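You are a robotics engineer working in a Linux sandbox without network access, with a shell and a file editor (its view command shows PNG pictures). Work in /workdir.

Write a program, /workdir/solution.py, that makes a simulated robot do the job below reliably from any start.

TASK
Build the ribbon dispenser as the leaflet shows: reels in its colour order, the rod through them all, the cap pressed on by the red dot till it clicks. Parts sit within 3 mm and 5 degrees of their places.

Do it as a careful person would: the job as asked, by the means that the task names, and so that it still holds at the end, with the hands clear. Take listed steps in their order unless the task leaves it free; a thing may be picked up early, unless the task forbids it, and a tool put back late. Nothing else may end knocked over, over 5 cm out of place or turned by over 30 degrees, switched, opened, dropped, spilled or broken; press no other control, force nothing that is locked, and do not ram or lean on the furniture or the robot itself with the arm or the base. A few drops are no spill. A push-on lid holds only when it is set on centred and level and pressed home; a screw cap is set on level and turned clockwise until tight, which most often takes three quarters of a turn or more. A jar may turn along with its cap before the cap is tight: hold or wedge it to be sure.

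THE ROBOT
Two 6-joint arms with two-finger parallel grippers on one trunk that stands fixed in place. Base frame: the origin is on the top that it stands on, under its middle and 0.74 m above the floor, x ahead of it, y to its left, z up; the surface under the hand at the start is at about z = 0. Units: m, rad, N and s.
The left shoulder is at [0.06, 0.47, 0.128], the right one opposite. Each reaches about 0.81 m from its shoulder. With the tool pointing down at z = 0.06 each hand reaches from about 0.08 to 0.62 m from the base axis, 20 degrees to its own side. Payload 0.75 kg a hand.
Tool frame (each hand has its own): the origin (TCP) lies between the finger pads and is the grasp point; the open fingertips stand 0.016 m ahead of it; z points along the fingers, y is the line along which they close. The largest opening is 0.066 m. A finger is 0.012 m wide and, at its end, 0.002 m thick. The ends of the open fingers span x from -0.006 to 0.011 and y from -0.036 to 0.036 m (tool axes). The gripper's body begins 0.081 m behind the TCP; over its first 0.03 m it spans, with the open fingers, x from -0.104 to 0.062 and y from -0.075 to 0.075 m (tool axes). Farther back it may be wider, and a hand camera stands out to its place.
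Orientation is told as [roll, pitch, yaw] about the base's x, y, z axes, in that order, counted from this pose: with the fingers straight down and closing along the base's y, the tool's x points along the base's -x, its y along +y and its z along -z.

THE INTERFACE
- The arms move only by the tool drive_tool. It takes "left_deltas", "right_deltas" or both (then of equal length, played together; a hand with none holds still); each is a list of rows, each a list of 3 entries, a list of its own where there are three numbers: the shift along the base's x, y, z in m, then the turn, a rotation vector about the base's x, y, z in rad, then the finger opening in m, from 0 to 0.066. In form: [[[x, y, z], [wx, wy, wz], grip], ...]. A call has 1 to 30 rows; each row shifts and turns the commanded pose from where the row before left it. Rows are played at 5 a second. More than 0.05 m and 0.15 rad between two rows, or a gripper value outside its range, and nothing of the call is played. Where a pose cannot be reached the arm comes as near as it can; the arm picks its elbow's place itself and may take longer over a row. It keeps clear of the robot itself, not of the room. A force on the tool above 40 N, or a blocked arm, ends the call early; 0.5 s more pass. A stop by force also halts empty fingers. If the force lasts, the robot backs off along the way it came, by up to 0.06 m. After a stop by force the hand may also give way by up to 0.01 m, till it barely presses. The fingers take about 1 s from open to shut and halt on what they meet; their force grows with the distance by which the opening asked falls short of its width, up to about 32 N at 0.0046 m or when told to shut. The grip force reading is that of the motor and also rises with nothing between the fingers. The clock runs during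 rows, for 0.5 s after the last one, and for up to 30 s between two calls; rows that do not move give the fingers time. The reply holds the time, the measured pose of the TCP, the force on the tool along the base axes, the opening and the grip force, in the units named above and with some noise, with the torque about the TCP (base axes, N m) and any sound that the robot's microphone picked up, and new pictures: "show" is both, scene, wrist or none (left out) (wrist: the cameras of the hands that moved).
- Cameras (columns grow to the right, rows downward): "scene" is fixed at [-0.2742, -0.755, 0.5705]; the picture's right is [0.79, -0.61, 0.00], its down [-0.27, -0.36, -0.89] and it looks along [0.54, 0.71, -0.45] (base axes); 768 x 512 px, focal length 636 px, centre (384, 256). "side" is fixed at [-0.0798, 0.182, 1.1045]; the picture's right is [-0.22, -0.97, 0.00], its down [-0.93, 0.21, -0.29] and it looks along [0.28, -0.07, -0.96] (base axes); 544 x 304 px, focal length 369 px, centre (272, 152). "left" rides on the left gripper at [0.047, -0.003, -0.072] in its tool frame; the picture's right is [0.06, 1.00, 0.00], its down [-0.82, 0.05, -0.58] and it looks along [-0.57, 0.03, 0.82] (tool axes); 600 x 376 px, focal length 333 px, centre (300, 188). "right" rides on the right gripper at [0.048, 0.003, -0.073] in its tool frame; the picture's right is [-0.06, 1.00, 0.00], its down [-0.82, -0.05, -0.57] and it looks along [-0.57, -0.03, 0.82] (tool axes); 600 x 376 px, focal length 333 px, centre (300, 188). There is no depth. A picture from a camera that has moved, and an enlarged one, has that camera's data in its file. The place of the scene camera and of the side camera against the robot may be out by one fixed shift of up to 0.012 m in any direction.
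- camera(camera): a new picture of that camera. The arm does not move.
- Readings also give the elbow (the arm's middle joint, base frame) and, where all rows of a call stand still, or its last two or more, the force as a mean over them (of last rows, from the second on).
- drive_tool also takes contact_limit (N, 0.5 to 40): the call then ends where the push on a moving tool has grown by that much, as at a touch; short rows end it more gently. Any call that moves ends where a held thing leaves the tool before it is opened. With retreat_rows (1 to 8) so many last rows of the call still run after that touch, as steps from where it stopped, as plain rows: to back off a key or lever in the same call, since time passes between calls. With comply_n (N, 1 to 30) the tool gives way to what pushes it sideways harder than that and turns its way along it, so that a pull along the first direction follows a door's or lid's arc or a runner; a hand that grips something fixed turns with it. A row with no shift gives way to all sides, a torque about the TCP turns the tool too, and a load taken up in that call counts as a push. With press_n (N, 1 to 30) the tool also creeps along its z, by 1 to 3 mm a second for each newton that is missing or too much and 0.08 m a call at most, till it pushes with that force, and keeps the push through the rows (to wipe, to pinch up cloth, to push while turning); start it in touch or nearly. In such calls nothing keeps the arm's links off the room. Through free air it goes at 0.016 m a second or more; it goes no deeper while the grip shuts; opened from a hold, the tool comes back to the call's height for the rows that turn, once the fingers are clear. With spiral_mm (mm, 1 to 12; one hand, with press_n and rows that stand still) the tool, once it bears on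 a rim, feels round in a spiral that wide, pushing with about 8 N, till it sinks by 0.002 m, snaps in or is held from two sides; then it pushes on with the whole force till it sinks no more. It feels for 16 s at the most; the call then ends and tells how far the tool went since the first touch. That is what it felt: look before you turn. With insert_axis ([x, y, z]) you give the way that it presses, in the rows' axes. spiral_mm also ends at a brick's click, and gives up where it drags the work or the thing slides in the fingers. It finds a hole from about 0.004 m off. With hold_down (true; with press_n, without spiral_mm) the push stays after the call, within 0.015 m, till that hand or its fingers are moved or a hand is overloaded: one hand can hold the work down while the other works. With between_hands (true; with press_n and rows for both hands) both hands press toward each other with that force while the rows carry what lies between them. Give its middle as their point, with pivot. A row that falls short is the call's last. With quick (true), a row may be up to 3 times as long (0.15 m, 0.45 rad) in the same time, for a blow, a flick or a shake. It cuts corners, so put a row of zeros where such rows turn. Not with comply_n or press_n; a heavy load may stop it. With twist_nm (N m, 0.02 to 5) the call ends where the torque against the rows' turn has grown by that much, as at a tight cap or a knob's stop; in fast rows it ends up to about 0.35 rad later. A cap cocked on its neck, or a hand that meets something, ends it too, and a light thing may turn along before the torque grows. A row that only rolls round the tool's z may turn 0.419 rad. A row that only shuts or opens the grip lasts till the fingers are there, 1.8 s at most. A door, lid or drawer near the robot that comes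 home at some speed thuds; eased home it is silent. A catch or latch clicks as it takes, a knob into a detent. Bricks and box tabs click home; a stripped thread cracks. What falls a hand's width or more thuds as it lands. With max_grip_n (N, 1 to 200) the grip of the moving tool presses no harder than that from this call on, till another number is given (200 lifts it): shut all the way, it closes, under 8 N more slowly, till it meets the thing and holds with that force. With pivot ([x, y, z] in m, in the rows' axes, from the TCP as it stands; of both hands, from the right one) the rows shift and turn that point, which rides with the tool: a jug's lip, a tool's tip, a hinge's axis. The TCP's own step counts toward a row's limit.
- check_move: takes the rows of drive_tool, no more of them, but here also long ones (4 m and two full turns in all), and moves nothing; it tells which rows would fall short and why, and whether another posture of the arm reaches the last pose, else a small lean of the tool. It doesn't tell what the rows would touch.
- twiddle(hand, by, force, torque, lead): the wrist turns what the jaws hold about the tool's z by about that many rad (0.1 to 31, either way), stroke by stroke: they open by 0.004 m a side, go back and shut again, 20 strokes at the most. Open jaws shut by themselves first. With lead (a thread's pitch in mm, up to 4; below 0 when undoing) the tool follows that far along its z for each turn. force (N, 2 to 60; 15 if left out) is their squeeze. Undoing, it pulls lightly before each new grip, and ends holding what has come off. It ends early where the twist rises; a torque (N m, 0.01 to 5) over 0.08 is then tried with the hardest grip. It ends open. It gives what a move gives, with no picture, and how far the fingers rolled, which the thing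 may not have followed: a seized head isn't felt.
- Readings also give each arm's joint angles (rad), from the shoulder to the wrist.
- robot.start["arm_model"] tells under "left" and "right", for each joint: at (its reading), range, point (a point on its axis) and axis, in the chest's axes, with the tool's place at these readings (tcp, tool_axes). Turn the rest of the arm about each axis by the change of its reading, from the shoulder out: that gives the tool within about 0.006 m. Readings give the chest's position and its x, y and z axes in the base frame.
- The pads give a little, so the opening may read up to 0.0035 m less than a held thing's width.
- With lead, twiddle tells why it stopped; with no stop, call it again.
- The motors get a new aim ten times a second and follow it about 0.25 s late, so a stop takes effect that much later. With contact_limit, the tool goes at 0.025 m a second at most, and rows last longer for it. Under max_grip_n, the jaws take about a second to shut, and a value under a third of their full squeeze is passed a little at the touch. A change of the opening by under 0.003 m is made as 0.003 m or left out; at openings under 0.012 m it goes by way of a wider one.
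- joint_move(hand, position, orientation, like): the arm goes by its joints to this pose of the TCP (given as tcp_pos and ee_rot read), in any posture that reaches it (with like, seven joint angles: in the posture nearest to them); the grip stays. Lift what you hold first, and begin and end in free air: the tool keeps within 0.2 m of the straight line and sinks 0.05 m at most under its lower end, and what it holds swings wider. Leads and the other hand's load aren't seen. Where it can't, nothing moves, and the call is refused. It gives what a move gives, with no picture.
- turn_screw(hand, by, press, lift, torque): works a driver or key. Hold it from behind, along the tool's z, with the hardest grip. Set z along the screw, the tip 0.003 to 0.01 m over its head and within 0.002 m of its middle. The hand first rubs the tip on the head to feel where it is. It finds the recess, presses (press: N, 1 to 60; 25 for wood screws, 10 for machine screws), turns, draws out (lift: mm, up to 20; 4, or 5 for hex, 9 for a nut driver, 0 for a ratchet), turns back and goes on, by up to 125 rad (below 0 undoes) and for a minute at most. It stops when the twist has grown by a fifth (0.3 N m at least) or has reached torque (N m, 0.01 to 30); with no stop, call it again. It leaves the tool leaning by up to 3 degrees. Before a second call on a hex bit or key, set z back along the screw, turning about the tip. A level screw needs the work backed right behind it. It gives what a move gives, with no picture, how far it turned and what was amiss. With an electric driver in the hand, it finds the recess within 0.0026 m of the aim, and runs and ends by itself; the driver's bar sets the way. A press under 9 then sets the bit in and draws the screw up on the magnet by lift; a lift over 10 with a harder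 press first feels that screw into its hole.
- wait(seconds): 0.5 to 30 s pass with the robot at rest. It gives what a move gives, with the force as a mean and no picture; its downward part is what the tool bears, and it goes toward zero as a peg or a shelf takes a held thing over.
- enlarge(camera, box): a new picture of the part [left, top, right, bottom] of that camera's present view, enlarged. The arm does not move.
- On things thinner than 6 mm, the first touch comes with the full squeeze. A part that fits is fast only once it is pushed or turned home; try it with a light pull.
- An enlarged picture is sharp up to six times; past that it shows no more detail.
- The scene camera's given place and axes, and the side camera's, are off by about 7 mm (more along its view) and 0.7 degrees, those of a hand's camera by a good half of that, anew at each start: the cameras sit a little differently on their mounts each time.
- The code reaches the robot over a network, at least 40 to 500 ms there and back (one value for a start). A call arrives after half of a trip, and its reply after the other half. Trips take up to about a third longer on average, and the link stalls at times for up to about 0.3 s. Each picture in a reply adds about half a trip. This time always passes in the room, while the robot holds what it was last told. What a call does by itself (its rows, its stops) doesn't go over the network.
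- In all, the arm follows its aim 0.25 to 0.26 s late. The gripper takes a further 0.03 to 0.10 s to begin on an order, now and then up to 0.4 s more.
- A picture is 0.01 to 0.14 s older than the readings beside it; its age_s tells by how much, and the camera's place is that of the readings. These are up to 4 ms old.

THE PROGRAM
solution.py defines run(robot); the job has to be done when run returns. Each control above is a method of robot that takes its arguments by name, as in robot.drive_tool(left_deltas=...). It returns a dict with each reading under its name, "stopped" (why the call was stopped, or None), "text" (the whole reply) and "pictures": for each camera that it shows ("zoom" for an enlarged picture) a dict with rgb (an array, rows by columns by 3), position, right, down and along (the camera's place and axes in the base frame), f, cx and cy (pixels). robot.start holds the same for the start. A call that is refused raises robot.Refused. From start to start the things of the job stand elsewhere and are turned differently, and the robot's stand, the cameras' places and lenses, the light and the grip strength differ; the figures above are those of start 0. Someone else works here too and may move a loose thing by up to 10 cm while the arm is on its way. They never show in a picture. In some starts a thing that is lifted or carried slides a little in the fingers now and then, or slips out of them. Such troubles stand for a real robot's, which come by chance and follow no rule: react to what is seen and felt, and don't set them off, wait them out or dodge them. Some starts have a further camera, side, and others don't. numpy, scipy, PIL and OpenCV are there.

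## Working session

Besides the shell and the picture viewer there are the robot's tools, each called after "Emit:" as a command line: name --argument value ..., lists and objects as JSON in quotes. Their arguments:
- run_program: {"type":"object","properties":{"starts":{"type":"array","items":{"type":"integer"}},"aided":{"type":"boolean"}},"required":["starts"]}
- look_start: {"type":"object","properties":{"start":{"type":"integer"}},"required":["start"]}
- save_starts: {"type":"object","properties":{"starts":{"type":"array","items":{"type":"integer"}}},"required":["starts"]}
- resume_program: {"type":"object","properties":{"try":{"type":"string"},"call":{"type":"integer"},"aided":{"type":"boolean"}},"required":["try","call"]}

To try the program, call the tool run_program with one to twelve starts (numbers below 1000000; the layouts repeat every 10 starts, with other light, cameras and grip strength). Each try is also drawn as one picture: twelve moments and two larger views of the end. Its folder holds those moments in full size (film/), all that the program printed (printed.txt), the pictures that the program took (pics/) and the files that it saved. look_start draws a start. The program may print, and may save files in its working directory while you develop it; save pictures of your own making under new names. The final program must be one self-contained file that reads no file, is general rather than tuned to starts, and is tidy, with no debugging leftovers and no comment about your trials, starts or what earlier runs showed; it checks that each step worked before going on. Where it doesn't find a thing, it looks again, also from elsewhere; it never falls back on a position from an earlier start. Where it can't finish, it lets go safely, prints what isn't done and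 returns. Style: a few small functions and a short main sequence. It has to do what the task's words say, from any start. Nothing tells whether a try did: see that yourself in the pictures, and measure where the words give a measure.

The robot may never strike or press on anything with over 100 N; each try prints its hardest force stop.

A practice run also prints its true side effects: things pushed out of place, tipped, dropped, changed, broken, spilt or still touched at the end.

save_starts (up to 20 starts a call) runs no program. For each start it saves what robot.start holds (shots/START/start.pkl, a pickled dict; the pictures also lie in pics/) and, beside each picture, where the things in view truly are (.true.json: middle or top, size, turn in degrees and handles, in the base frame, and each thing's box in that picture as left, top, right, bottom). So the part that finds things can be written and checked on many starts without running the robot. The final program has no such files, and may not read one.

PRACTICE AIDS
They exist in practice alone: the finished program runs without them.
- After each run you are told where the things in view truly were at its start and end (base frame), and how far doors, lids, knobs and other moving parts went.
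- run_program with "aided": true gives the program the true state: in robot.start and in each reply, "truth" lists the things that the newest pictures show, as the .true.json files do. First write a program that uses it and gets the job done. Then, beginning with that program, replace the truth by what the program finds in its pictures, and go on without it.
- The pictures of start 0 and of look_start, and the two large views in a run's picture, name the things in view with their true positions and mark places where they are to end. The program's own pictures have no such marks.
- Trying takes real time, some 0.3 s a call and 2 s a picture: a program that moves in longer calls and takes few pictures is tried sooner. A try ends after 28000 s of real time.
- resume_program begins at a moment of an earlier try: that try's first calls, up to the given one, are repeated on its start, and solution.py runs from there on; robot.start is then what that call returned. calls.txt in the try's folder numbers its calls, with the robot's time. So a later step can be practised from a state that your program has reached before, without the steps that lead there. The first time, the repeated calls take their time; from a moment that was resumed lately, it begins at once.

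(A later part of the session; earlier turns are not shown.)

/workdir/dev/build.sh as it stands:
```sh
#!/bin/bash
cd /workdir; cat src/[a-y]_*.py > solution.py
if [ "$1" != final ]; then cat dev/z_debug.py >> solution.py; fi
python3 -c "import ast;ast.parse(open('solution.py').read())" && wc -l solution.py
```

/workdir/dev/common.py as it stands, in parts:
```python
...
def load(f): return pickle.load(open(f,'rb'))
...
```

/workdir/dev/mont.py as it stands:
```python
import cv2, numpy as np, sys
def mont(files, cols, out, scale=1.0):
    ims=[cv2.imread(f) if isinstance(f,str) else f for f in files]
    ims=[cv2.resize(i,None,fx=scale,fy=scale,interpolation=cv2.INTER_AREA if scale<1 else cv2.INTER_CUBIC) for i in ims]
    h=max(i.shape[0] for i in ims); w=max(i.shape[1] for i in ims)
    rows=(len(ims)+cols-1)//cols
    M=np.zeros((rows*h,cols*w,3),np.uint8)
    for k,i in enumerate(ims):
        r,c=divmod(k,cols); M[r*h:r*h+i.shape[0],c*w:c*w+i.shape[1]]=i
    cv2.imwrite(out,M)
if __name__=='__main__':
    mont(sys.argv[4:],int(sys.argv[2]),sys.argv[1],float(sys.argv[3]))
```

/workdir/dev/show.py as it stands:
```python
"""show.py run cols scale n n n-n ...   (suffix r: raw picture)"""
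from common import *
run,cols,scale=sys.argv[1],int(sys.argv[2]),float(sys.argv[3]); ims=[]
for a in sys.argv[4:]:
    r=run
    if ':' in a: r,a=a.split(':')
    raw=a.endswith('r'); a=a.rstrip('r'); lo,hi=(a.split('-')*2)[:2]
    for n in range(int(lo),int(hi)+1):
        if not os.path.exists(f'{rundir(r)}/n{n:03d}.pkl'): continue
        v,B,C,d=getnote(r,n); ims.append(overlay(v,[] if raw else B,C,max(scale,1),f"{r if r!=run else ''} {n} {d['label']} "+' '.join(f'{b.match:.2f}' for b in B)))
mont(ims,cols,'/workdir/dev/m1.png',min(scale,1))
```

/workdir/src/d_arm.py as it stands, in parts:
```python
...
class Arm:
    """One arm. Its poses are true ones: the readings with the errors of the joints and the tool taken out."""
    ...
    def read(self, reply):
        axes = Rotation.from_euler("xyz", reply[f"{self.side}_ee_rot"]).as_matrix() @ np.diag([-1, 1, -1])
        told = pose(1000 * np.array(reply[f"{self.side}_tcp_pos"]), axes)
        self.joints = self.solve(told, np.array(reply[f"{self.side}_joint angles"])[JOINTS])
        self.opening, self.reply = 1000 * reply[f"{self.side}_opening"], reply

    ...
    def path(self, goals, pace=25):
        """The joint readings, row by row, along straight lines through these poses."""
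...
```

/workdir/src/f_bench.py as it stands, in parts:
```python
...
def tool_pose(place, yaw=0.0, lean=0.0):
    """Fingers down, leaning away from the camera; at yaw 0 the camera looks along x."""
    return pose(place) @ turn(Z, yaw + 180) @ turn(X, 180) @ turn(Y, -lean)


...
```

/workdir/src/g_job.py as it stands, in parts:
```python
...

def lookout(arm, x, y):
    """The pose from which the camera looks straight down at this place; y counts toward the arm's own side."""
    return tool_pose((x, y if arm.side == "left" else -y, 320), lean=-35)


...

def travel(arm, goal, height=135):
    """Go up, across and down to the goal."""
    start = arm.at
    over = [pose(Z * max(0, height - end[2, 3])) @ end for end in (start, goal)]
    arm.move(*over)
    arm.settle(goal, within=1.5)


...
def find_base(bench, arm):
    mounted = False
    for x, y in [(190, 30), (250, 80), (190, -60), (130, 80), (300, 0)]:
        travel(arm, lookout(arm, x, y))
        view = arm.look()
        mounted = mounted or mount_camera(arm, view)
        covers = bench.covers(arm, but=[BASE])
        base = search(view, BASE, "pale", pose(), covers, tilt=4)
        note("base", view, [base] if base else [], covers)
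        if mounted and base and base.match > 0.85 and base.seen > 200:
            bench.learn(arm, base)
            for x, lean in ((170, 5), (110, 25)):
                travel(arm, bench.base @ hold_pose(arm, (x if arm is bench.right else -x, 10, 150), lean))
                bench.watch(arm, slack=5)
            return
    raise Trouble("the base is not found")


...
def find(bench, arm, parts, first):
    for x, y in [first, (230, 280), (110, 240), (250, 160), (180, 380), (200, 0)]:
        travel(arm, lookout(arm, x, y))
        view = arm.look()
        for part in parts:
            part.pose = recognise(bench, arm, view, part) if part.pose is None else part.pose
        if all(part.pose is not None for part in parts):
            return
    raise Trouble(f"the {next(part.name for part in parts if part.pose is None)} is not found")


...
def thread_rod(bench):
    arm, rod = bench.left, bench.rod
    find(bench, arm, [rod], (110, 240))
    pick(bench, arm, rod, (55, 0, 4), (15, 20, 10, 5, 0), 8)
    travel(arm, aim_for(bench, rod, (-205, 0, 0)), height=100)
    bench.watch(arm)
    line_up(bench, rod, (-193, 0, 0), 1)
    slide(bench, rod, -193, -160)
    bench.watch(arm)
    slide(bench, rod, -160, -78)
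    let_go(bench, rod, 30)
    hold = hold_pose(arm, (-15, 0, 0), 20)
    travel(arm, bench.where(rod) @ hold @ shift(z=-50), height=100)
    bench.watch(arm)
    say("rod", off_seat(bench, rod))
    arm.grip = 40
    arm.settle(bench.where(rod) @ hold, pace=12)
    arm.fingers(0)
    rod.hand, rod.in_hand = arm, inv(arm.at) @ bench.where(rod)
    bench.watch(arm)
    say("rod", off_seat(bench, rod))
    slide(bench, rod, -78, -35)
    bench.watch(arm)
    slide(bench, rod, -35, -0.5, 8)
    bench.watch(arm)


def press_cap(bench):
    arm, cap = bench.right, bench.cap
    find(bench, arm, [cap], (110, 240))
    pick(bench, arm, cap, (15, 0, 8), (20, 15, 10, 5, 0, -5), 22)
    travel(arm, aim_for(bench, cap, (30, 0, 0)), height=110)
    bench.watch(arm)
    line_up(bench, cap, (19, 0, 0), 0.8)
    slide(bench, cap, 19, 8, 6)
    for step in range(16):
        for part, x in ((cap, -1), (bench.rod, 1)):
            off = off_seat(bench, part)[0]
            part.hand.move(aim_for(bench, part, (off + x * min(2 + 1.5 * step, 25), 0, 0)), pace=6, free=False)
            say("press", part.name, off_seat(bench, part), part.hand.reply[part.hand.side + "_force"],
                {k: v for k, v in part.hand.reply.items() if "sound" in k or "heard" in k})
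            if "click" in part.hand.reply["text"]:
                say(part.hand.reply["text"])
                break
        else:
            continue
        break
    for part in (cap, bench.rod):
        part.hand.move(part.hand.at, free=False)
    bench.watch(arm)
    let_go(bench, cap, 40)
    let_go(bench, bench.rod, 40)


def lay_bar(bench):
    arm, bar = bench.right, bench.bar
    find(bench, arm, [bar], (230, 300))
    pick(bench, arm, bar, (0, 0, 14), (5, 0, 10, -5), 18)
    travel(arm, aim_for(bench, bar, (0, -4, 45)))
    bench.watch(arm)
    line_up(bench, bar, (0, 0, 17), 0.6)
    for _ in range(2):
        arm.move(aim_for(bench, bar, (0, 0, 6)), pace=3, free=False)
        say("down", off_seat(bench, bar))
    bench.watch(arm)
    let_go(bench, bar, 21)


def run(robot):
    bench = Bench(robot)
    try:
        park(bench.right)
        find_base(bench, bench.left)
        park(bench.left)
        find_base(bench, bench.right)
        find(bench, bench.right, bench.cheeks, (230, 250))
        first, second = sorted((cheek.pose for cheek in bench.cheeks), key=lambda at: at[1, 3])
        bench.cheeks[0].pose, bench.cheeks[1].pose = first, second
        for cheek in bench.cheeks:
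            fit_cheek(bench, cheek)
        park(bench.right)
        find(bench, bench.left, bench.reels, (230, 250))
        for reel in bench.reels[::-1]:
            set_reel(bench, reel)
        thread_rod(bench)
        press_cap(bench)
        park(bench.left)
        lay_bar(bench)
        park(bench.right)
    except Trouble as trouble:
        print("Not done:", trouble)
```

Emit:
run_program --starts '[4,8]'

```text
start 4: the program ran to its end; ended at 11 s after 5 calls; force stops 0; side effects: none; picture: runs/007_start4/film.png
truly, at the start (base frame, m): dispenser base middle [0.173, -0.049, 0.018], turned -73.0 degrees; dispenser cheek middle [0.267, -0.218, 0.043], turned -98.0 degrees; dispenser cheek middle [0.258, -0.277, 0.043], turned -98.0 degrees; red satin reel middle [0.178, 0.183, 0.038], turned -75.0 degrees; yellow satin reel middle [0.147, 0.3, 0.038], turned -75.0 degrees; green satin reel middle [0.193, 0.125, 0.038], turned -75.0 degrees; blue satin reel middle [0.162, 0.241, 0.038], turned -75.0 degrees; guide bar middle [0.244, -0.376, 0.024], turned -98.0 degrees; reel rod middle [0.028, 0.206, 0.024], turned 24.0 degrees; red rod cap middle [0.075, -0.286, 0.02], turned 73.0 degrees; parts board middle [0.253, -0.312, 0.009], turned -98.0 degrees; orange overlock cone middle [0.53, 0.455, 0.051], turned -90.0 degrees; reel cradle middle [0.17, 0.212, 0.008], turned -75.0 degrees; teal overlock cone middle [0.55, 0.53, 0.051], turned -90.0 degrees; cap rest middle [0.075, -0.286, 0.006], turned -107.0 degrees
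truly, at the end (base frame, m): dispenser base middle [0.173, -0.049, 0.018], turned -73.0 degrees; dispenser cheek middle [0.267, -0.218, 0.043], turned -98.0 degrees; dispenser cheek middle [0.258, -0.277, 0.043], turned -98.0 degrees; red satin reel middle [0.178, 0.183, 0.038], turned -75.0 degrees; yellow satin reel middle [0.147, 0.3, 0.038], turned -75.0 degrees; green satin reel middle [0.193, 0.125, 0.038], turned -75.0 degrees; blue satin reel middle [0.162, 0.241, 0.038], turned -75.0 degrees; guide bar middle [0.244, -0.376, 0.024], turned -98.0 degrees; reel rod middle [0.028, 0.206, 0.024], turned 24.0 degrees; red rod cap middle [0.075, -0.286, 0.02], turned 73.0 degrees; parts board middle [0.253, -0.312, 0.009], turned -98.0 degrees; cap rest middle [0.075, -0.286, 0.006], turned -107.0 degrees; orange overlock cone middle [0.53, 0.455, 0.051], turned -90.0 degrees; reel cradle middle [0.17, 0.212, 0.008], turned -75.0 degrees; teal overlock cone middle [0.55, 0.53, 0.051], turned -90.0 degrees
Not done: the left arm does not reach far enough

start 8: the program ran to its end; ended at 5 s after 2 calls; force stops 0; side effects: none; picture: runs/007_start8/film.png
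truly, at the start (base frame, m): dispenser base middle [0.143, 0.023, 0.018], turned -75.0 degrees; dispenser cheek middle [0.201, -0.144, 0.043], turned -95.0 degrees; dispenser cheek middle [0.195, -0.204, 0.043], turned -95.0 degrees; red satin reel middle [0.23, 0.293, 0.038], turned -90.0 degrees; yellow satin reel middle [0.231, 0.413, 0.038], turned -90.0 degrees; green satin reel middle [0.23, 0.233, 0.038], turned -90.0 degrees; blue satin reel middle [0.231, 0.353, 0.038], turned -90.0 degrees; guide bar middle [0.187, -0.304, 0.024], turned -95.0 degrees; reel rod middle [0.008, 0.249, 0.024], turned -28.0 degrees; red rod cap middle [0.035, -0.22, 0.02], turned 71.0 degrees; orange overlock cone middle [0.53, 0.505, 0.051], turned -90.0 degrees; reel cradle middle [0.23, 0.323, 0.008], turned -90.0 degrees; teal overlock cone middle [0.55, 0.58, 0.051], turned -90.0 degrees; parts board middle [0.192, -0.239, 0.009], turned -95.0 degrees
truly, at the end (base frame, m): dispenser base middle [0.143, 0.023, 0.018], turned -75.0 degrees; dispenser cheek middle [0.201, -0.144, 0.043], turned -95.0 degrees; dispenser cheek middle [0.195, -0.204, 0.043], turned -95.0 degrees; red satin reel middle [0.23, 0.293, 0.038], turned -90.0 degrees; yellow satin reel middle [0.231, 0.413, 0.038], turned -90.0 degrees; green satin reel middle [0.23, 0.233, 0.038], turned -90.0 degrees; blue satin reel middle [0.231, 0.353, 0.038], turned -90.0 degrees; guide bar middle [0.187, -0.304, 0.024], turned -95.0 degrees; reel rod middle [0.008, 0.249, 0.024], turned -28.0 degrees; red rod cap middle [0.035, -0.22, 0.02], turned 71.0 degrees; orange overlock cone middle [0.53, 0.505, 0.051], turned -90.0 degrees; parts board middle [0.192, -0.239, 0.009], turned -95.0 degrees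; reel cradle middle [0.23, 0.323, 0.008], turned -90.0 degrees; teal overlock cone middle [0.55, 0.58, 0.051], turned -90.0 degrees; cap rest middle [0.035, -0.22, 0.006], turned -109.0 degrees
Not done: the left arm does not reach far enough
```

```bash
cd /workdir/dev && cat > t_reach.py <<'EOF'
from common import *
class R: start=load('/workdir/shots/0/start.pkl')
a=Arm(R,'right')
a.joints=a.path([tool_pose((250,-300,200),90,0)])[-1]
def ok(p,l,yaw=90):
    try: return a.path([tool_pose(p,yaw,l)])[-1]
    except Trouble as t: return str(t)[-12:]
for p,l in[((180,-260,300),-10),((240,-380,300),-25),((240,-260,300),-25),((70,-270,260),-25),((70,-270,260),-15),((70,-200,280),-20),((300,-200,300),-15),((180,-100,280),-10),((250,-430,250),0)]: print(p,l,ok(p,l))
for z in(45,110,135,200):
  print(z,[(l,max([d for d in range(300,800,10) if not isinstance(ok((200,-470+np.sqrt(d*d-140**2),z),l),str)])) for l in(0,10,20,30,40)])
EOF
python3 t_reach.py
```

```text
(180, -260, 300) -10 [ 1.11 -0.26  1.62 -0.08  1.94 -0.48]
(240, -380, 300) -25 [ 0.77 -0.34  1.75 -0.35  2.03 -0.91]
(240, -260, 300) -25 [ 1.02 -0.03  1.43 -0.26  2.11 -0.64]
(70, -270, 260) -25 [ 1.54 -0.25  1.79 -0.02  2.03 -0.04]
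(70, -270, 260) -15 [ 1.53 -0.35  1.85 -0.01  1.91 -0.04]
(70, -200, 280) -20 [ 1.54 -0.06  1.51 -0.01  2.04 -0.03]
(300, -200, 300) -15 [ 0.93  0.18  1.12 -0.18  2.05 -0.71]
(180, -100, 280) -10 [ 1.28  0.25  1.08 -0.05  1.98 -0.31]
(250, -430, 250) 0 [ 0.21 -0.54  2.   -0.    1.68 -1.36]
45 [(0, 590), (10, 620), (20, 660), (30, 690), (40, 720)]
110 [(0, 570), (10, 610), (20, 640), (30, 680), (40, 710)]
135 [(0, 560), (10, 600), (20, 640), (30, 670), (40, 700)]
200 [(0, 540), (10, 570), (20, 610), (30, 650), (40, 680)]
```

```bash
cd /workdir && python3 - <<'EOF'
s=open('src/g_job.py').read()
a=s.index('def lookout('); b=s.index('def travel(')
s=s[:a]+'''MIDDLE, OUTER, INNER, NEAR = (180, 260, -10), (240, 380, -22), (240, 250, -22), (70, 270, -22)
LOOKOUTS = [MIDDLE, INNER, NEAR, OUTER, (290, 200, -12), (110, 160, -15)]


def lookout(arm, x, y, lean):
    """A pose high on the arm's own side, from which its camera looks down and toward the other side."""
    side = 1 if arm.side == "left" else -1
    return tool_pose((x, side * y, 290), -90 * side, lean)


def park(arm):
    travel(arm, lookout(arm, 250, 440, 0))


'''+s[b:]
s=s.replace('''    for x, y in [(190, 30), (250, 80), (190, -60), (130, 80), (300, 0)]:
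        travel(arm, lookout(arm, x, y))''','''    for place in LOOKOUTS:
        travel(arm, lookout(arm, *place))''')
s=s.replace('''    for x, y in [first, (230, 280), (110, 240), (250, 160), (180, 380), (200, 0)]:
        travel(arm, lookout(arm, x, y))''','''    for place in sorted(LOOKOUTS, key=lambda place: place != first):
        travel(arm, lookout(arm, *place))''')
s=s.replace("[rod], (110, 240))","[rod], NEAR)").replace("[cap], (110, 240))","[cap], NEAR)").replace("[bar], (230, 300))","[bar], OUTER)").replace("bench.cheeks, (230, 250))","bench.cheeks, OUTER)").replace("bench.reels, (230, 250))","bench.reels, OUTER)")
open('src/g_job.py','w').write(s)
EOF
dev/build.sh
```

```text
988 solution.py
```

Emit:
run_program --starts '[4,8]'

```text
start 4: the program ran to its end; ended at 963 s after 503 calls; force stops 0; side effects: none; picture: runs/008_start4/film.png
truly, at the start (base frame, m): dispenser base middle [0.173, -0.049, 0.018], turned -73.0 degrees; dispenser cheek middle [0.267, -0.218, 0.043], turned -98.0 degrees; dispenser cheek middle [0.258, -0.277, 0.043], turned -98.0 degrees; red satin reel middle [0.178, 0.183, 0.038], turned -75.0 degrees; yellow satin reel middle [0.147, 0.3, 0.038], turned -75.0 degrees; green satin reel middle [0.193, 0.125, 0.038], turned -75.0 degrees; blue satin reel middle [0.162, 0.241, 0.038], turned -75.0 degrees; guide bar middle [0.244, -0.376, 0.024], turned -98.0 degrees; reel rod middle [0.028, 0.206, 0.024], turned 24.0 degrees; red rod cap middle [0.075, -0.286, 0.02], turned 73.0 degrees; parts board middle [0.253, -0.312, 0.009], turned -98.0 degrees; orange overlock cone middle [0.53, 0.455, 0.051], turned -90.0 degrees; reel cradle middle [0.17, 0.212, 0.008], turned -75.0 degrees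; teal overlock cone middle [0.55, 0.53, 0.051], turned -90.0 degrees; cap rest middle [0.075, -0.286, 0.006], turned -107.0 degrees
truly, at the end (base frame, m): dispenser base middle [0.173, -0.042, 0.018], turned -75.0 degrees; dispenser cheek middle [0.204, -0.116, 0.042], turned -75.0 degrees; dispenser cheek middle [0.161, 0.038, 0.042], turned -75.0 degrees; red satin reel middle [0.167, 0.017, 0.048], turned -75.0 degrees; yellow satin reel middle [0.177, -0.021, 0.048], turned -75.0 degrees; green satin reel middle [0.188, -0.059, 0.048], turned -75.0 degrees; blue satin reel middle [0.198, -0.097, 0.048], turned -75.0 degrees; guide bar middle [0.244, -0.376, 0.024], turned -98.0 degrees; reel rod middle [0.028, 0.206, 0.024], turned 24.0 degrees; red rod cap middle [0.075, -0.286, 0.02], turned 73.0 degrees; reel cradle middle [0.169, 0.212, 0.008], turned -75.0 degrees; rod rest middle [0.031, 0.202, 0.012], turned -66.0 degrees; parts board middle [0.253, -0.312, 0.009], turned -98.0 degrees; cap rest middle [0.075, -0.286, 0.006], turned -107.0 degrees; leaflet middle [0.467, -0.025, 0.133], turned -81.0 degrees
.3]', 'REEL 0.98/44', 'REEL 0.00/0']
[c407 t774] #54 watch ['BASE 0.84/202 [ 1.   0.3  0.4  0.3 -0.1 -0.4]', 'CHEEK 1.00/20', 'CHEEK 1.00/36', 'REEL 0.96/399 [-0.   0.   0.1 -0.  -0.1  0.1]', 'REEL 1.00/24', 'REEL 0.99/154']
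[c407 t774] line up yellow reel (np.float64(0.0), 0, 14) [-1.32 -0.28 -2.76 -0.16  0.13  0.24] in hand [   0.56    0.01    1.9     0.26 -160.29   -0.14]
[c410 t779] #55 watch ['BASE 0.83/197 [-1.3 -0.  -0.6 -0.1  0.5 -0. ]', 'CHEEK 0.23/18', 'CHEEK 1.00/35', 'REEL 0.96/399 [ 0.  -0.  -0.   0.1  0.  -0. ]', 'REEL 0.00/0', 'REEL 1.00/95']
[c410 t779] line up yellow reel (np.float64(0.0), 0, 14) [ 0.41  0.34  1.28  0.35 -0.35  0.03] in hand [   0.55   -0.      1.93    0.33 -160.25   -0.08]
[c425 t808] down [ 0.71 -0.12  0.99 -0.03 -0.24 -0.04]
[c429 t814] #56 watch ['BASE 0.97/187 [ 0.4 -0.1 -0.6 -0.2 -0.2  0.1]', 'CHEEK 0.00/0', 'CHEEK 0.98/40', 'REEL 0.97/320', 'REEL 0.99/190', 'REEL 1.00/155']
[c429 t814] placed yellow reel [ 0.11  0.09  0.78 -0.25 -0.2   0.04]
[c430 t814] lean 20
[c434 t823] #57 pick red reel ['REEL 0.95/357 [-0.8  2.5  1.8 -0.1  0.5 -1.2]']
[c443 t842] grip 54.2 29.1 [-0.36  0.37 -0.71 -0.08  0.04 -0.12]
[c449 t854] #58 watch ['BASE 0.96/151 [ 0.3 -0.3  0.9 -0.2 -0.4  0.2]', 'CHEEK 1.00/31', 'CHEEK 0.00/0', 'REEL 0.95/401 [-0.5 -0.  -0.4 -0.4 -0.  -0.2]', 'REEL 0.99/58', 'REEL 0.00/0', 'REEL 0.00/0']
[c457 t869] #59 watch ['BASE 0.97/124 [-0.7  0.5 -0.5  0.5  0.4 -0.2]', 'CHEEK 0.88/170', 'CHEEK 0.93/29', 'REEL 0.95/260 [ 0.  -0.   0.  -0.2  0.   0. ]', 'REEL 0.00/0', 'REEL 0.99/132', 'REEL 0.99/143']
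[c457 t869] line up red reel (np.float64(6.0), 0, 14) [ 0.28 -0.17 -1.01 -0.45 -0.14  0.3 ] in hand [   1.63   -0.03    3.02    0.05 -160.     -0.81]
[c471 t896] down [ 0.7  -0.26  1.14 -0.02 -0.28 -0.1 ]
[c475 t903] #60 watch ['BASE 0.96/178 [ 1.6 -0.5  0.2 -0.1 -0.3  0.1]', 'CHEEK 0.97/130', 'CHEEK 0.98/33', 'REEL 0.95/221', 'REEL 1.00/191', 'REEL 1.00/155', 'REEL 0.99/133']
[c475 t903] placed red reel [ 0.5   0.24  0.87  0.04 -0.18  0.06]
[c481 t916] #61 rest ['ROD_REST 0.58/145 [11.5  2.6 16.6 -0.1 -0.5  5.1]']
[c486 t926] #62 rest ['ROD_REST 0.69/112 [-9.7 15.6 62.9 -0.4 -0.1  4.9]']
[c491 t936] #63 rest ['ROD_REST 0.64/148 [ 9.7  4.  -7.3  6.2 -0.2  5. ]']
[c494 t943] #64 rest ['ROD_REST 0.60/125 [15.   2.3  9.1  4.3 -0.3  5.1]']
[c497 t950] #65 rest ['ROD_REST 0.60/136 [ 2.7 -1.8 13.8  1.7 -1.9 -5.6]']
[c503 t962] #66 rest ['ROD_REST 0.62/151 [-21.    2.5  18.6  -1.5   1.   -4.9]']
Not done: the rod is not found

start 8: the program ran to its end; ended at 736 s after 407 calls; force stops 1, the hardest at 42 N; side effects: rd cheek0 is still touched; rd blue is still touched; picture: runs/008_start8/film.png
truly, at the start (base frame, m): dispenser base middle [0.143, 0.023, 0.018], turned -75.0 degrees; dispenser cheek middle [0.201, -0.144, 0.043], turned -95.0 degrees; dispenser cheek middle [0.195, -0.204, 0.043], turned -95.0 degrees; red satin reel middle [0.23, 0.293, 0.038], turned -90.0 degrees; yellow satin reel middle [0.231, 0.413, 0.038], turned -90.0 degrees; green satin reel middle [0.23, 0.233, 0.038], turned -90.0 degrees; blue satin reel middle [0.231, 0.353, 0.038], turned -90.0 degrees; guide bar middle [0.187, -0.304, 0.024], turned -95.0 degrees; reel rod middle [0.008, 0.249, 0.024], turned -28.0 degrees; red rod cap middle [0.035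, -0.22, 0.02], turned 71.0 degrees; orange overlock cone middle [0.53, 0.505, 0.051], turned -90.0 degrees; reel cradle middle [0.23, 0.323, 0.008], turned -90.0 degrees; teal overlock cone middle [0.55, 0.58, 0.051], turned -90.0 degrees; parts board middle [0.192, -0.239, 0.009], turned -95.0 degrees
truly, at the end (base frame, m): dispenser base middle [0.142, 0.041, 0.018], turned -70.0 degrees; dispenser cheek middle [0.169, -0.009, 0.035], turned -75.0 degrees; dispenser cheek middle [0.124, 0.12, 0.042], turned -70.0 degrees; red satin reel middle [0.23, 0.293, 0.038], turned -90.0 degrees; yellow satin reel middle [0.23, 0.413, 0.038], turned -90.0 degrees; green satin reel middle [0.23, 0.233, 0.038], turned -90.0 degrees; blue satin reel middle [0.174, -0.018, 0.068], turned -69.0 degrees; guide bar middle [0.187, -0.304, 0.024], turned -95.0 degrees; reel rod middle [0.008, 0.249, 0.024], turned -28.0 degrees; red rod cap middle [0.035, -0.22, 0.02], turned 71.0 degrees; parts board middle [0.192, -0.239, 0.009], turned -95.0 degrees; leaflet middle [0.431, 0.017, 0.133], turned -102.0 degrees; cap rest middle [0.035, -0.22, 0.006], turned -109.0 degrees; rod rest middle [0.007, 0.244, 0.012], turned -117.0 degrees; reel cradle middle [0.23, 0.323, 0.008], turned -90.0 degrees
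.1501, -0.3349, 0.3872]
right joints allow a turn about the tool's z of: [5.585, -0.349]
the right tool went since the first touch: [0.0, -0.0008, -0.0049]
chest position: [0.0001, 0.0, 0.1279]
chest axes: [[1.0, 0.0, 0.0], [0.0, 1.0, 0.0], [0.0, 0.0, 1.0]]
[c345 t617] home [-1.15  3.3   4.24  0.57  0.49 -0.74] [-2.9, 2.7, 11.7]
[c346 t619] home [-1.42  3.11  3.25  0.42  0.75 -0.71] [-3.2, 8.8, 11.0]
[c347 t621] home [-1.05  2.78  1.92  0.17  0.55 -0.73] [-0.5, 7.9, 8.2]
[c351 t627] #53 watch ['BASE 0.96/172 [ 2.6  0.4  0.9 -0.1  0.5  1. ]', 'CHEEK 0.00/0', 'CHEEK 0.46/122']
[c351 t627] placed cheek [-1.05  2.78  1.92  0.17  0.55 -0.73]
[c359 t645] #54 red reel ['REEL 1.00/119 [  0.4   0.4  -5.3  -0.2  -0.6 -20.6]']
[c359 t645] #55 yellow reel ['REEL 0.92/103 [ 0.3  1.4 12.9  0.2 -2.  -0.6]']
[c359 t645] #56 green reel ['REEL 1.00/122 [ -0.8  -0.3  -1.3  -0.1  -0.9 -20.4]']
[c359 t645] #57 blue reel ['REEL 0.98/122 [ 0.7 -1.7  3.5 -0.2  0.8 -1.3]']
[c360 t645] lean 20
[c363 t654] #58 pick blue reel ['REEL 0.97/328 [-0.  -0.  -3.5 -0.1  0.5  0.4]']
[c372 t671] grip 54.2 32.6 [-0.04  0.26 -0.08 -0.05 -0.13 -0.15]
[c376 t680] #59 watch ['BASE 0.75/120 [ 1.6 -1.1 -0.  -0.  -0.3 -0.5]', 'CHEEK 0.00/0', 'CHEEK 0.08/42', 'REEL 0.91/414 [-0.7  0.   1.1 -1.6 -0.1 -0.4]']
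[c384 t695] #60 watch ['BASE 0.60/167 [-0.5  0.2  0.1  0.1 -0.1 -0.1]', 'CHEEK 0.00/0', 'CHEEK 0.12/25', 'REEL 0.19/392 [-0.8 -0.5 -0.3 -0.2  3.9  0.9]']
[c384 t695] line up blue reel (np.float64(-6.0), 0, 14) [-1.07 -0.88 -3.97 -0.04  0.51 -0.17] in hand [   1.35    0.03    1.55    0.12 -160.06   -2.39]
[c392 t708] #61 watch ['BASE 0.59/177 [-0.3  0.2  0.1  0.  -0.  -0. ]', 'CHEEK 0.00/0', 'CHEEK 0.00/0', 'REEL 0.19/396 [-1.1  0.   0.1 -0.   2.6 -0.8]']
[c392 t708] line up blue reel (np.float64(-6.0), 0, 14) [-0.11 -0.69 -2.1   0.26 -0.02 -0.13] in hand [   1.35    0.03    1.55    0.12 -160.06   -2.39]
[c407 t736]   << drive_tool {'stopped': 'stopped in row 3 (left hand): the force on the tool passed its limit at 42 N (the readings are from after the stop); the commanded pose is now the measured one', 'stops so far': '1, the hardest at 42 N', 'stopped in row 3 (left hand)': 'the force on the tool passed its limit at 42 N (the readings are from after the stop); the commanded pose is now the measured one'}
Not done: the left arm was stopped: stopped in row 3 (left hand): the force on the tool passed its limit at 42 N (the readings are from after the stop); the commanded pose is now the measured one
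```

```bash
cd /workdir; sed -n 1,125p runs/008_start4/printed.txt | cut -c1-230 | sed 's/np.float64//g'
```

```text
[c9 t21] #1 mount ['None 1.00/130 [-2.9  3.1 -3.6  0.3  0.2  0.2]']
[c9 t21] #2 base ['BASE 0.97/299 [ -1.1 -14.8  -9.6   3.8   0.9  -3.5]']
[c14 t33] #3 watch ['BASE 0.97/450 [ 0.5  3.7 -1.1 -0.4 -0.   0.1]']
[c17 t38] #4 watch ['BASE 0.97/482 [ 0.1 -0.9  0.   0.1  0.1 -0.1]']
[c28 t63] #5 mount ['None 0.99/130 [ 1.5  1.8  0.3 -0.3  0.3 -0.2]']
[c28 t63] #6 base ['BASE 0.95/342 [-1.3  1.8  0.4  3.1 -0.5 -5.9]']
[c31 t71] #7 watch ['BASE 0.95/465 [-5.1 -3.4  0.7  0.1  0.2  0.1]']
[c35 t78] #8 watch ['BASE 0.94/480 [-1.2 -0.5  1.1  0.1  0.1  0.3]']
[c43 t94] #9 cheek ['CHEEK 0.81/69 [-1.4 -1.6  2.1  0.5  0.1  1.5]']
[c43 t94] #10 cheek ['CHEEK 0.79/72 [ 0.6  1.  -2.6 -0.5 -0.9  1.2]']
[c44 t94] lean 20
[c50 t107] #11 pick cheek ['CHEEK 0.81/198 [-1.7  0.6 -2.3 -0.1  0.   1. ]']
[c60 t127] grip 54.8 28.7 [-0.36 -0.34  0.2   0.15 -0.1   0.21]
[c70 t148] #12 watch ['BASE 0.95/173 [ 1.1  3.8  2.8 -0.3 -0.5 -0.1]', 'CHEEK 0.53/233 [-1.4 -0.1 -0.8  1.7 -3.9 -1.3]']
[c78 t162] #13 watch ['BASE 0.96/177 [ 0.7  0.4 -0.3  0.   0.1 -0.2]', 'CHEEK 0.50/231 [-3.6  0.  -2.1  0.3 -6.3 -0.1]']
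[c78 t162] line up cheek ((-1.0), 0, 22) [-0.37 -0.41  0.04 -0.02 -0.29  0.2 ] in hand [  -1.03    0.     -2.82 -177.27    0.     31.26]
[c86 t176] #14 watch ['BASE 0.95/174 [ 0.3  0.2  0.4  0.  -0.1 -0.1]', 'CHEEK 0.48/223 [-1.3  0.1 -0.7 -1.3 -4.2  0.4]']
[c86 t176] line up cheek (0, 0, 12) [ 0.2  -0.44  0.29 -0.14  0.03  0.19] in hand [  -1.03    0.     -2.82 -177.27    0.     31.26]
[c94 t190] #15 watch ['BASE 0.96/204 [-0.2 -0.3 -0.1 -0.1 -0.1 -0.1]', 'CHEEK 0.53/227 [-1.6  0.1 -2.5 -0.1 -2.5 -0.3]']
[c94 t190] line up cheek (0, 0, 12) [-0.28  1.01  0.94  0.32  0.25  0.03] in hand [  -1.03    0.     -2.82 -177.27    0.     31.26]
[c102 t204] #16 watch ['BASE 0.96/177 [-0.5 -0.5  0.   0.   0.1 -0.1]', 'CHEEK 0.49/222 [-2.9  0.4 -1.7 -1.  -6.2  0.1]']
[c102 t204] line up cheek (0, 0, 12) [ 0.45 -0.05  0.98  0.02 -0.02 -0.02] in hand [  -1.03    0.     -2.82 -177.27    0.     31.26]
[c110 t218] #17 watch ['BASE 0.95/176 [ 0.6  0.1  0.1 -0.1 -0.1 -0.2]', 'CHEEK 0.47/222 [-2.6  0.3 -1.5 -1.  -5.9  0. ]']
[c110 t218] line up cheek (0, 0, 12) [ 0.25 -0.35  0.89 -0.03 -0.11  0.13] in hand [  -1.03    0.     -2.82 -177.27    0.     31.26]
[c111 t220] down [ 0.14  0.68  7.63  0.2   0.03 -0.21] [-0.1, -1.7, -1.4]
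[c112 t220] #18 watch ['BASE 0.96/173 [-0.5  0.7  0.4  0.2 -0.2  0. ]', 'CHEEK 0.43/191 [-1.4  0.1 -1.1 -1.1 -5.8  1.7]']
[c112 t220] seen [ 0.85  0.21  7.52 -0.01  0.27 -0.25]
[c113 t223] home [-0.27 -0.37  3.    0.15  0.26 -0.1 ] [-2.3, -3.5, 0.8]
[c114 t226] home [-0.77  1.16  2.7   0.    0.61 -0.45] [0.6, 4.9, 4.4]
[c115 t228] home [-0.76  1.16  2.8   0.06  0.6  -0.41] [1.4, 3.5, 2.3]
[c119 t234] #19 watch ['BASE 0.96/126 [-1.6 -0.4 -1.4 -0.1  0.6 -0.6]', 'CHEEK 0.88/154']
[c119 t234] placed cheek [ 0.6   0.85  0.15 -0.15  0.39 -0.63]
[c120 t234] lean 20
[c124 t243] #20 pick cheek ['CHEEK 0.77/196 [-7.4  3.1  2.   0.2  0.4  1.1]']
[c129 t252] #21 pick cheek ['CHEEK 0.74/200 [-0.5 -0.  -0.9  0.4 -0.3 -0.6]']
[c139 t272] grip 54.8 28.6 [-0.2  -0.33 -0.47 -0.08 -0.15 -0.06]
[c143 t280] #22 watch ['BASE 0.98/184 [ 0.6  0.7  0.   0.2 -0.2  0. ]', 'CHEEK 0.84/46', 'CHEEK 0.78/243 [0.7 0.1 0.8 0.2 0.  0.6]']
[c151 t294] #23 watch ['BASE 0.94/174 [ 0.2  0.2  0.  -0.   0.  -0.1]', 'CHEEK 0.98/58', 'CHEEK 0.79/244 [-0.   0.   0.1 -0.5  0.2 -0.4]']
[c151 t294] line up cheek ((1.0), 0, 22) [ 0.3   0.27  0.5  -0.44  0.11 -0.45] in hand [ -0.67  -0.12  -3.89 177.03  -0.33 -30.87]
[c159 t308] #24 watch ['BASE 0.82/222 [-0.5 -0.1  0.5 -0.1  0.2 -0.1]', 'CHEEK 0.97/80', 'CHEEK 0.78/243 [ 0.1  0.   0.  -0.3 -0.1  0.1]']
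[c159 t308] line up cheek (0, 0, 12) [ 0.22  0.35  0.13 -0.16 -0.11  0.15] in hand [ -0.62  -0.12  -3.91 176.72  -0.35 -30.94]
[c167 t322] #25 watch ['BASE 0.82/220 [-0.1  0.1 -0.2  0.1 -0.  -0. ]', 'CHEEK 0.98/79', 'CHEEK 0.78/244 [ 0. -0.  0.  0.  0.  0.]']
[c167 t322] line up cheek (0, 0, 12) [ 0.24 -0.4   0.12 -0.11 -0.06  0.17] in hand [ -0.61  -0.11  -3.93 176.75  -0.4  -30.92]
[c175 t336] #26 watch ['BASE 0.82/220 [ 0.1 -0.   0.1  0.   0.  -0.2]', 'CHEEK 0.97/81', 'CHEEK 0.77/243 [-0. -0. -0.  0.  0.  0.]']
[c175 t336] line up cheek (0, 0, 12) [ 0.48 -1.01 -0.15 -0.29 -0.02  0.32] in hand [ -0.64  -0.1   -3.91 176.78  -0.42 -30.86]
[c183 t350] #27 watch ['BASE 0.81/221 [-0.5 -0.2 -0.  -0.1  0.1  0.2]', 'CHEEK 0.98/79', 'CHEEK 0.78/244 [-0.   0.  -0.  -0.  -0.1 -0. ]']
[c183 t350] line up cheek (0, 0, 12) [ 0.31 -0.31 -0.07  0.11  0.01 -0.22] in hand [ -0.64  -0.11  -3.89 176.75  -0.34 -31.01]
[c184 t353] down [-0.88  1.2   8.87  0.49 -0.06  0.21] [-2.3, -3.2, -1.0]
[c185 t353] #28 watch ['BASE 0.85/241 [-0.4  0.3 -0.2 -0.2 -0.1 -0.1]', 'CHEEK 0.99/83', 'CHEEK 0.78/216 [-0.1 -0.   0.1  0.4  0.3  0.3]']
[c185 t353] seen [-0.47  0.75  8.97  1.05  0.37  0.61]
[c193 t367] #29 watch ['BASE 0.84/219 [-0.8  0.  -0.2  0.3 -0.  -0. ]', 'CHEEK 0.97/81', 'CHEEK 0.80/244 [ 0.1 -0.  -0.  -0.2 -0.4 -0.4]']
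[c193 t367] line up cheek (0, 0, 12) [ 0.04 -0.96  0.34 -0.44 -0.58  0.09] in hand [ -0.65  -0.08  -3.93 176.88  -0.38 -31.22]
[c201 t381] #30 watch ['BASE 0.81/207 [-1.1  0.3  0.3 -0.1  0.2  0.2]', 'CHEEK 0.98/82', 'CHEEK 0.77/244 [-0.1  0.   0.   0.1  0.2  0.3]']
[c201 t381] line up cheek (0, 0, 12) [ 1.26  0.32 -1.22  0.26 -0.04 -0.2 ] in hand [ -0.74  -0.08  -3.92 177.    -0.81 -30.86]
[c209 t395] #31 watch ['BASE 0.83/215 [-0.5 -0.   0.2  0.1 -0.1 -0. ]', 'CHEEK 0.97/80', 'CHEEK 0.77/243 [ 0.1 -0.  -0.  -0.3 -0.3 -0.3]']
[c209 t395] line up cheek (0, 0, 12) [-0.08 -1.05  0.38 -0.35 -0.24 -0.18] in hand [ -0.66  -0.08  -3.93 176.7   -0.34 -31.29]
[c217 t409] #32 watch ['BASE 0.84/211 [-0.   0.2 -0.1  0.1 -0.  -0.1]', 'CHEEK 0.98/75', 'CHEEK 0.78/243 [-0.  0. -0.  0.  0. -0.]']
[c217 t409] line up cheek (0, 0, 12) [-0.09 -0.18  0.52 -0.05  0.14  0.31] in hand [ -0.66  -0.08  -3.92 176.76  -0.3  -31.24]
[c218 t412] down [-0.09  0.79  7.96  0.12  0.29  0.05] [-1.6, 1.4, 0.0]
[c219 t412] #33 watch ['BASE 0.83/240 [-0.2 -0.2  0.  -0.3  0.1  0.2]', 'CHEEK 0.98/83', 'CHEEK 0.78/215 [-0.1 -0.   0.   0.4  0.4  0.4]']
[c219 t412] seen [-0.01  0.33  8.15  0.9   0.61  0.24]
[c227 t426] #34 watch ['BASE 0.83/217 [-0.9  0.4  0.1  0.1 -0.   0.1]', 'CHEEK 0.96/79', 'CHEEK 0.80/243 [ 0.1  0.  -0.  -0.4 -0.5 -0.4]']
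[c227 t426] line up cheek (0, 0, 12) [-0.3   0.99  1.41 -0.48 -0.42 -0.29] in hand [ -0.67  -0.1   -3.92 176.74  -0.27 -31.31]
[c235 t439] #35 watch ['BASE 0.86/224 [-1.   0.1 -0.2  0.3 -0.   0.2]', 'CHEEK 0.98/79', 'CHEEK 0.78/243 [-0.  -0.   0.   0.2  0.4 -0.1]']
[c235 t439] line up cheek (0, 0, 12) [ 1.81 -0.71  0.18 -0.22  0.49 -0.28] in hand [ -0.73  -0.07  -3.94 177.08  -0.2  -30.69]
[c243 t453] #36 watch ['BASE 0.82/219 [-0.   0.4 -0.  -0.1 -0.  -0.2]', 'CHEEK 0.97/82', 'CHEEK 0.79/244 [ 0.1 -0.  -0.  -0.1 -0.4 -0.1]']
[c243 t453] line up cheek (0, 0, 12) [ 0.29 -0.5  -0.02 -0.02 -0.28  0.26] in hand [ -0.65  -0.06  -3.96 176.88  -0.04 -31.23]
[c251 t468] #37 watch ['BASE 0.82/221 [-0.4 -0.2 -0.1 -0.2  0.  -0. ]', 'CHEEK 0.98/81', 'CHEEK 0.78/243 [-0.1  0.  -0.   0.1  0.1  0.1]']
[c251 t468] line up cheek (0, 0, 12) [ 0.46 -1.28 -0.39  0.17  0.07 -0.12] in hand [ -0.7   -0.06  -3.93 176.94  -0.29 -31.1 ]
[c252 t470] down [-0.25  0.67  7.6   0.08  0.33  0.19] [0.2, 2.2, 0.4]
[c253 t470] #38 watch ['BASE 0.83/240 [-0.2  0.1  0.1 -0.   0.1  0.2]', 'CHEEK 0.99/83', 'CHEEK 0.77/214 [-0.   0.   0.   0.3  0.4  0.3]']
[c253 t470] seen [-0.12  0.36  7.62  0.38  0.64  0.33]
[c254 t473] home [ 0.08 -0.27  0.51 -0.12  0.14  0.32] [-1.8, -2.1, 0.2]
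[c255 t475] home [ 0.41 -0.14 -0.38 -0.28  0.15  0.26] [-1.6, -0.8, 0.7]
[c256 t477] home [ 0.21 -0.18 -0.39 -0.17  0.15  0.34] [1.0, 2.6, -0.5]
[c260 t483] #39 watch ['BASE 0.95/382 [ 0.5 -0.2  0.2  0.1  0.2 -0.2]', 'CHEEK 0.97/76', 'CHEEK 0.76/133']
[c260 t483] placed cheek [-0.37  0.75 -1.01  0.04 -0.83  0.11]
[c268 t501] #40 red reel ['REEL 0.99/126 [  0.3  -1.4  -2.1   0.1  -0.6 -14.5]']
[c268 t501] #41 yellow reel ['REEL 0.95/81 [-2.7 -5.4  2.9 -0.   0.5 22.9]']
[c268 t501] #42 green reel ['REEL 0.99/109 [ -5.8   2.7  -1.6   0.2  -0.5 -14.8]']
[c268 t501] #43 blue reel ['REEL 0.99/124 [-2.7 -1.  -2.1  0.2 -0.   5.2]']
[c269 t501] lean 20
[c275 t517] #44 pick blue reel ['REEL 0.96/363 [-3.   1.3  0.  -0.2  0.  -0.5]']
[c286 t539] grip 53.9 29.4 [ 0.43  0.01  0.01  0.19 -0.12 -0.21]
[c295 t558] #45 watch ['BASE 0.96/200 [ 1.4 -2.   3.8 -0.2 -0.  -0.2]', 'CHEEK 0.00/0', 'CHEEK 1.00/30', 'REEL 0.96/397 [ 0.  -0.   1.5 -0.2 -0.  -0.3]']
[c302 t571] #46 watch ['BASE 0.91/255 [ 0.   0.4 -0.5  0.1 -0.3  0.2]', 'CHEEK 0.00/0', 'CHEEK 0.00/0', 'REEL 0.96/394 [ 0.1  0.   0.2 -0.1  2.   0. ]']
[c302 t571] line up blue reel ((-6.0), 0, 14) [ 1.35 -0.02  0.51 -0.3   2.3   0.13] in hand [   0.32   -0.01    1.19    0.28 -158.     -0.51]
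[c317 t601] down [ 0.3   0.03  0.43 -0.08 -0.35  0.11]
[c321 t607] #47 watch ['BASE 0.97/206 [ 0.3  0.3 -0.2  0.1  0.3 -0.6]', 'CHEEK 0.00/0', 'CHEEK 0.99/78', 'REEL 0.97/327']
[c321 t607] placed blue reel [-0.74  0.24  0.54 -0.12 -0.01  0.29]
[c322 t607] lean 20
[c331 t625] #48 pick green reel ['REEL 0.95/353 [-0.9  2.9  1.4 -0.1  0.5 -0.7]']
[c341 t646] grip 53.9 28.9 [-0.09 -0.46  0.51 -0.1  -0.03  0.04]
[c350 t663] #49 watch ['BASE 0.98/205 [ 0.  -0.4 -0.2  0.  -0.1  0.3]', 'CHEEK 0.00/0', 'CHEEK 0.00/0', 'REEL 0.95/401 [-0.7  0.   0.9 -0.4  0.  -0.3]', 'REEL 1.00/35']
[c353 t668] #50 watch ['BASE 0.85/196 [-1.2  0.2  0.6  0.1  0.4 -0.1]', 'CHEEK 0.00/0', 'CHEEK 0.90/17', 'REEL 0.96/401 [-0.   0.   0.  -0.1  0.   0. ]', 'REEL 0.00/0']
[c353 t668] line up green reel ((-0.0), 0, 14) [ 0.47 -0.59 -0.77 -0.21 -0.19  0.02] in hand [   1.38    0.02    1.72    0.24 -159.96   -0.79]
[c368 t698] down [ 0.56  0.67  0.54 -0.01 -0.02  0.15]
[c372 t704] #51 watch ['BASE 0.98/180 [ 1.3 -0.5 -0.3 -0.3 -0.2  0. ]', 'CHEEK 0.00/0', 'CHEEK 0.96/65', 'REEL 0.97/323', 'REEL 0.98/194']
[c372 t704] placed green reel [-0.9   0.15  0.63  0.09 -0.31  0.2 ]
[c373 t704] lean 20
[c382 t724] #52 pick yellow reel ['REEL 0.95/345 [ 0.6  1.7 -4.  -0.   0.6  1.3]']
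[c395 t750] grip 53.9 29.2 [ 0.3   0.31  0.36  0.02 -0.03 -0.15]
[c399 t759] #53 watch ['BASE 0.97/168 [-0.3 -0.3  0.1 -0.1 -0.4  0.4]', 'CHEEK 0.00/0', 'CHEEK 0.00/0', 'REEL 0.94/399 [ 0.2 -0.   1.  -0.  -0.2 -0.3]', 'REEL 0.98/44', 'REEL 0.00/0']
[c407 t774] #54 watch ['BASE 0.84/202 [ 1.   0.3  0.4  0.3 -0.1 -0.4]', 'CHEEK 1.00/20', 'CHEEK 1.00/36', 'REEL 0.96/399 [-0.   0.   0.1 -0.  -0.1  0.1]', 'REEL 1.00/24', 'REEL 0.99/154']
[c407 t774] line up yellow reel ((0.0), 0, 14) [-1.32 -0.28 -2.76 -0.16  0.13  0.24] in hand [   0.56    0.01    1.9     0.26 -160.29   -0.14]
[c410 t779] #55 watch ['BASE 0.83/197 [-1.3 -0.  -0.6 -0.1  0.5 -0. ]', 'CHEEK 0.23/18', 'CHEEK 1.00/35', 'REEL 0.96/399 [ 0.  -0.  -0.   0.1  0.  -0. ]', 'REEL 0.00/0', 'REEL 1.00/95']
[c410 t779] line up yellow reel ((0.0), 0, 14) [ 0.41  0.34  1.28  0.35 -0.35  0.03] in hand [   0.55   -0.      1.93    0.33 -160.25   -0.08]
[c425 t808] down [ 0.71 -0.12  0.99 -0.03 -0.24 -0.04]
[c429 t814] #56 watch ['BASE 0.97/187 [ 0.4 -0.1 -0.6 -0.2 -0.2  0.1]', 'CHEEK 0.00/0', 'CHEEK 0.98/40', 'REEL 0.97/320', 'REEL 0.99/190', 'REEL 1.00/155']
[c429 t814] placed yellow reel [ 0.11  0.09  0.78 -0.25 -0.2   0.04]
[c430 t814] lean 20
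[c434 t823] #57 pick red reel ['REEL 0.95/357 [-0.8  2.5  1.8 -0.1  0.5 -1.2]']
[c443 t842] grip 54.2 29.1 [-0.36  0.37 -0.71 -0.08  0.04 -0.12]
[c449 t854] #58 watch ['BASE 0.96/151 [ 0.3 -0.3  0.9 -0.2 -0.4  0.2]', 'CHEEK 1.00/31', 'CHEEK 0.00/0', 'REEL 0.95/401 [-0.5 -0.  -0.4 -0.4 -0.  -0.2]', 'REEL 0.99/58', 'REEL 0.00/0', 'REEL 0.00/0']
[c457 t869] #59 watch ['BASE 0.97/124 [-0.7  0.5 -0.5  0.5  0.4 -0.2]', 'CHEEK 0.88/170', 'CHEEK 0.93/29', 'REEL 0.95/260 [ 0.  -0.   0.  -0.2  0.   0. ]', 'REEL 0.00/0', 'REEL 0.99/132', 'REEL 0.99/143']
[c457 t869] line up red reel ((6.0), 0, 14) [ 0.28 -0.17 -1.01 -0.45 -0.14  0.3 ] in hand [   1.63   -0.03    3.02    0.05 -160.     -0.81]
[c471 t896] down [ 0.7  -0.26  1.14 -0.02 -0.28 -0.1 ]
[c475 t903] #60 watch ['BASE 0.96/178 [ 1.6 -0.5  0.2 -0.1 -0.3  0.1]', 'CHEEK 0.97/130', 'CHEEK 0.98/33', 'REEL 0.95/221', 'REEL 1.00/191', 'REEL 1.00/155', 'REEL 0.99/133']
[c475 t903] placed red reel [ 0.5   0.24  0.87  0.04 -0.18  0.06]
[c481 t916] #61 rest ['ROD_REST 0.58/145 [11.5  2.6 16.6 -0.1 -0.5  5.1]']
[c486 t926] #62 rest ['ROD_REST 0.69/112 [-9.7 15.6 62.9 -0.4 -0.1  4.9]']
[c491 t936] #63 rest ['ROD_REST 0.64/148 [ 9.7  4.  -7.3  6.2 -0.2  5. ]']
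[c494 t943] #64 rest ['ROD_REST 0.60/125 [15.   2.3  9.1  4.3 -0.3  5.1]']
[c497 t950] #65 rest ['ROD_REST 0.60/136 [ 2.7 -1.8 13.8  1.7 -1.9 -5.6]']
[c503 t962] #66 rest ['ROD_REST 0.62/151 [-21.    2.5  18.6  -1.5   1.   -4.9]']
```

```bash
cd /workdir/dev && python3 show.py 008_start4 3 1 1-15
```

```text
(no output)
```

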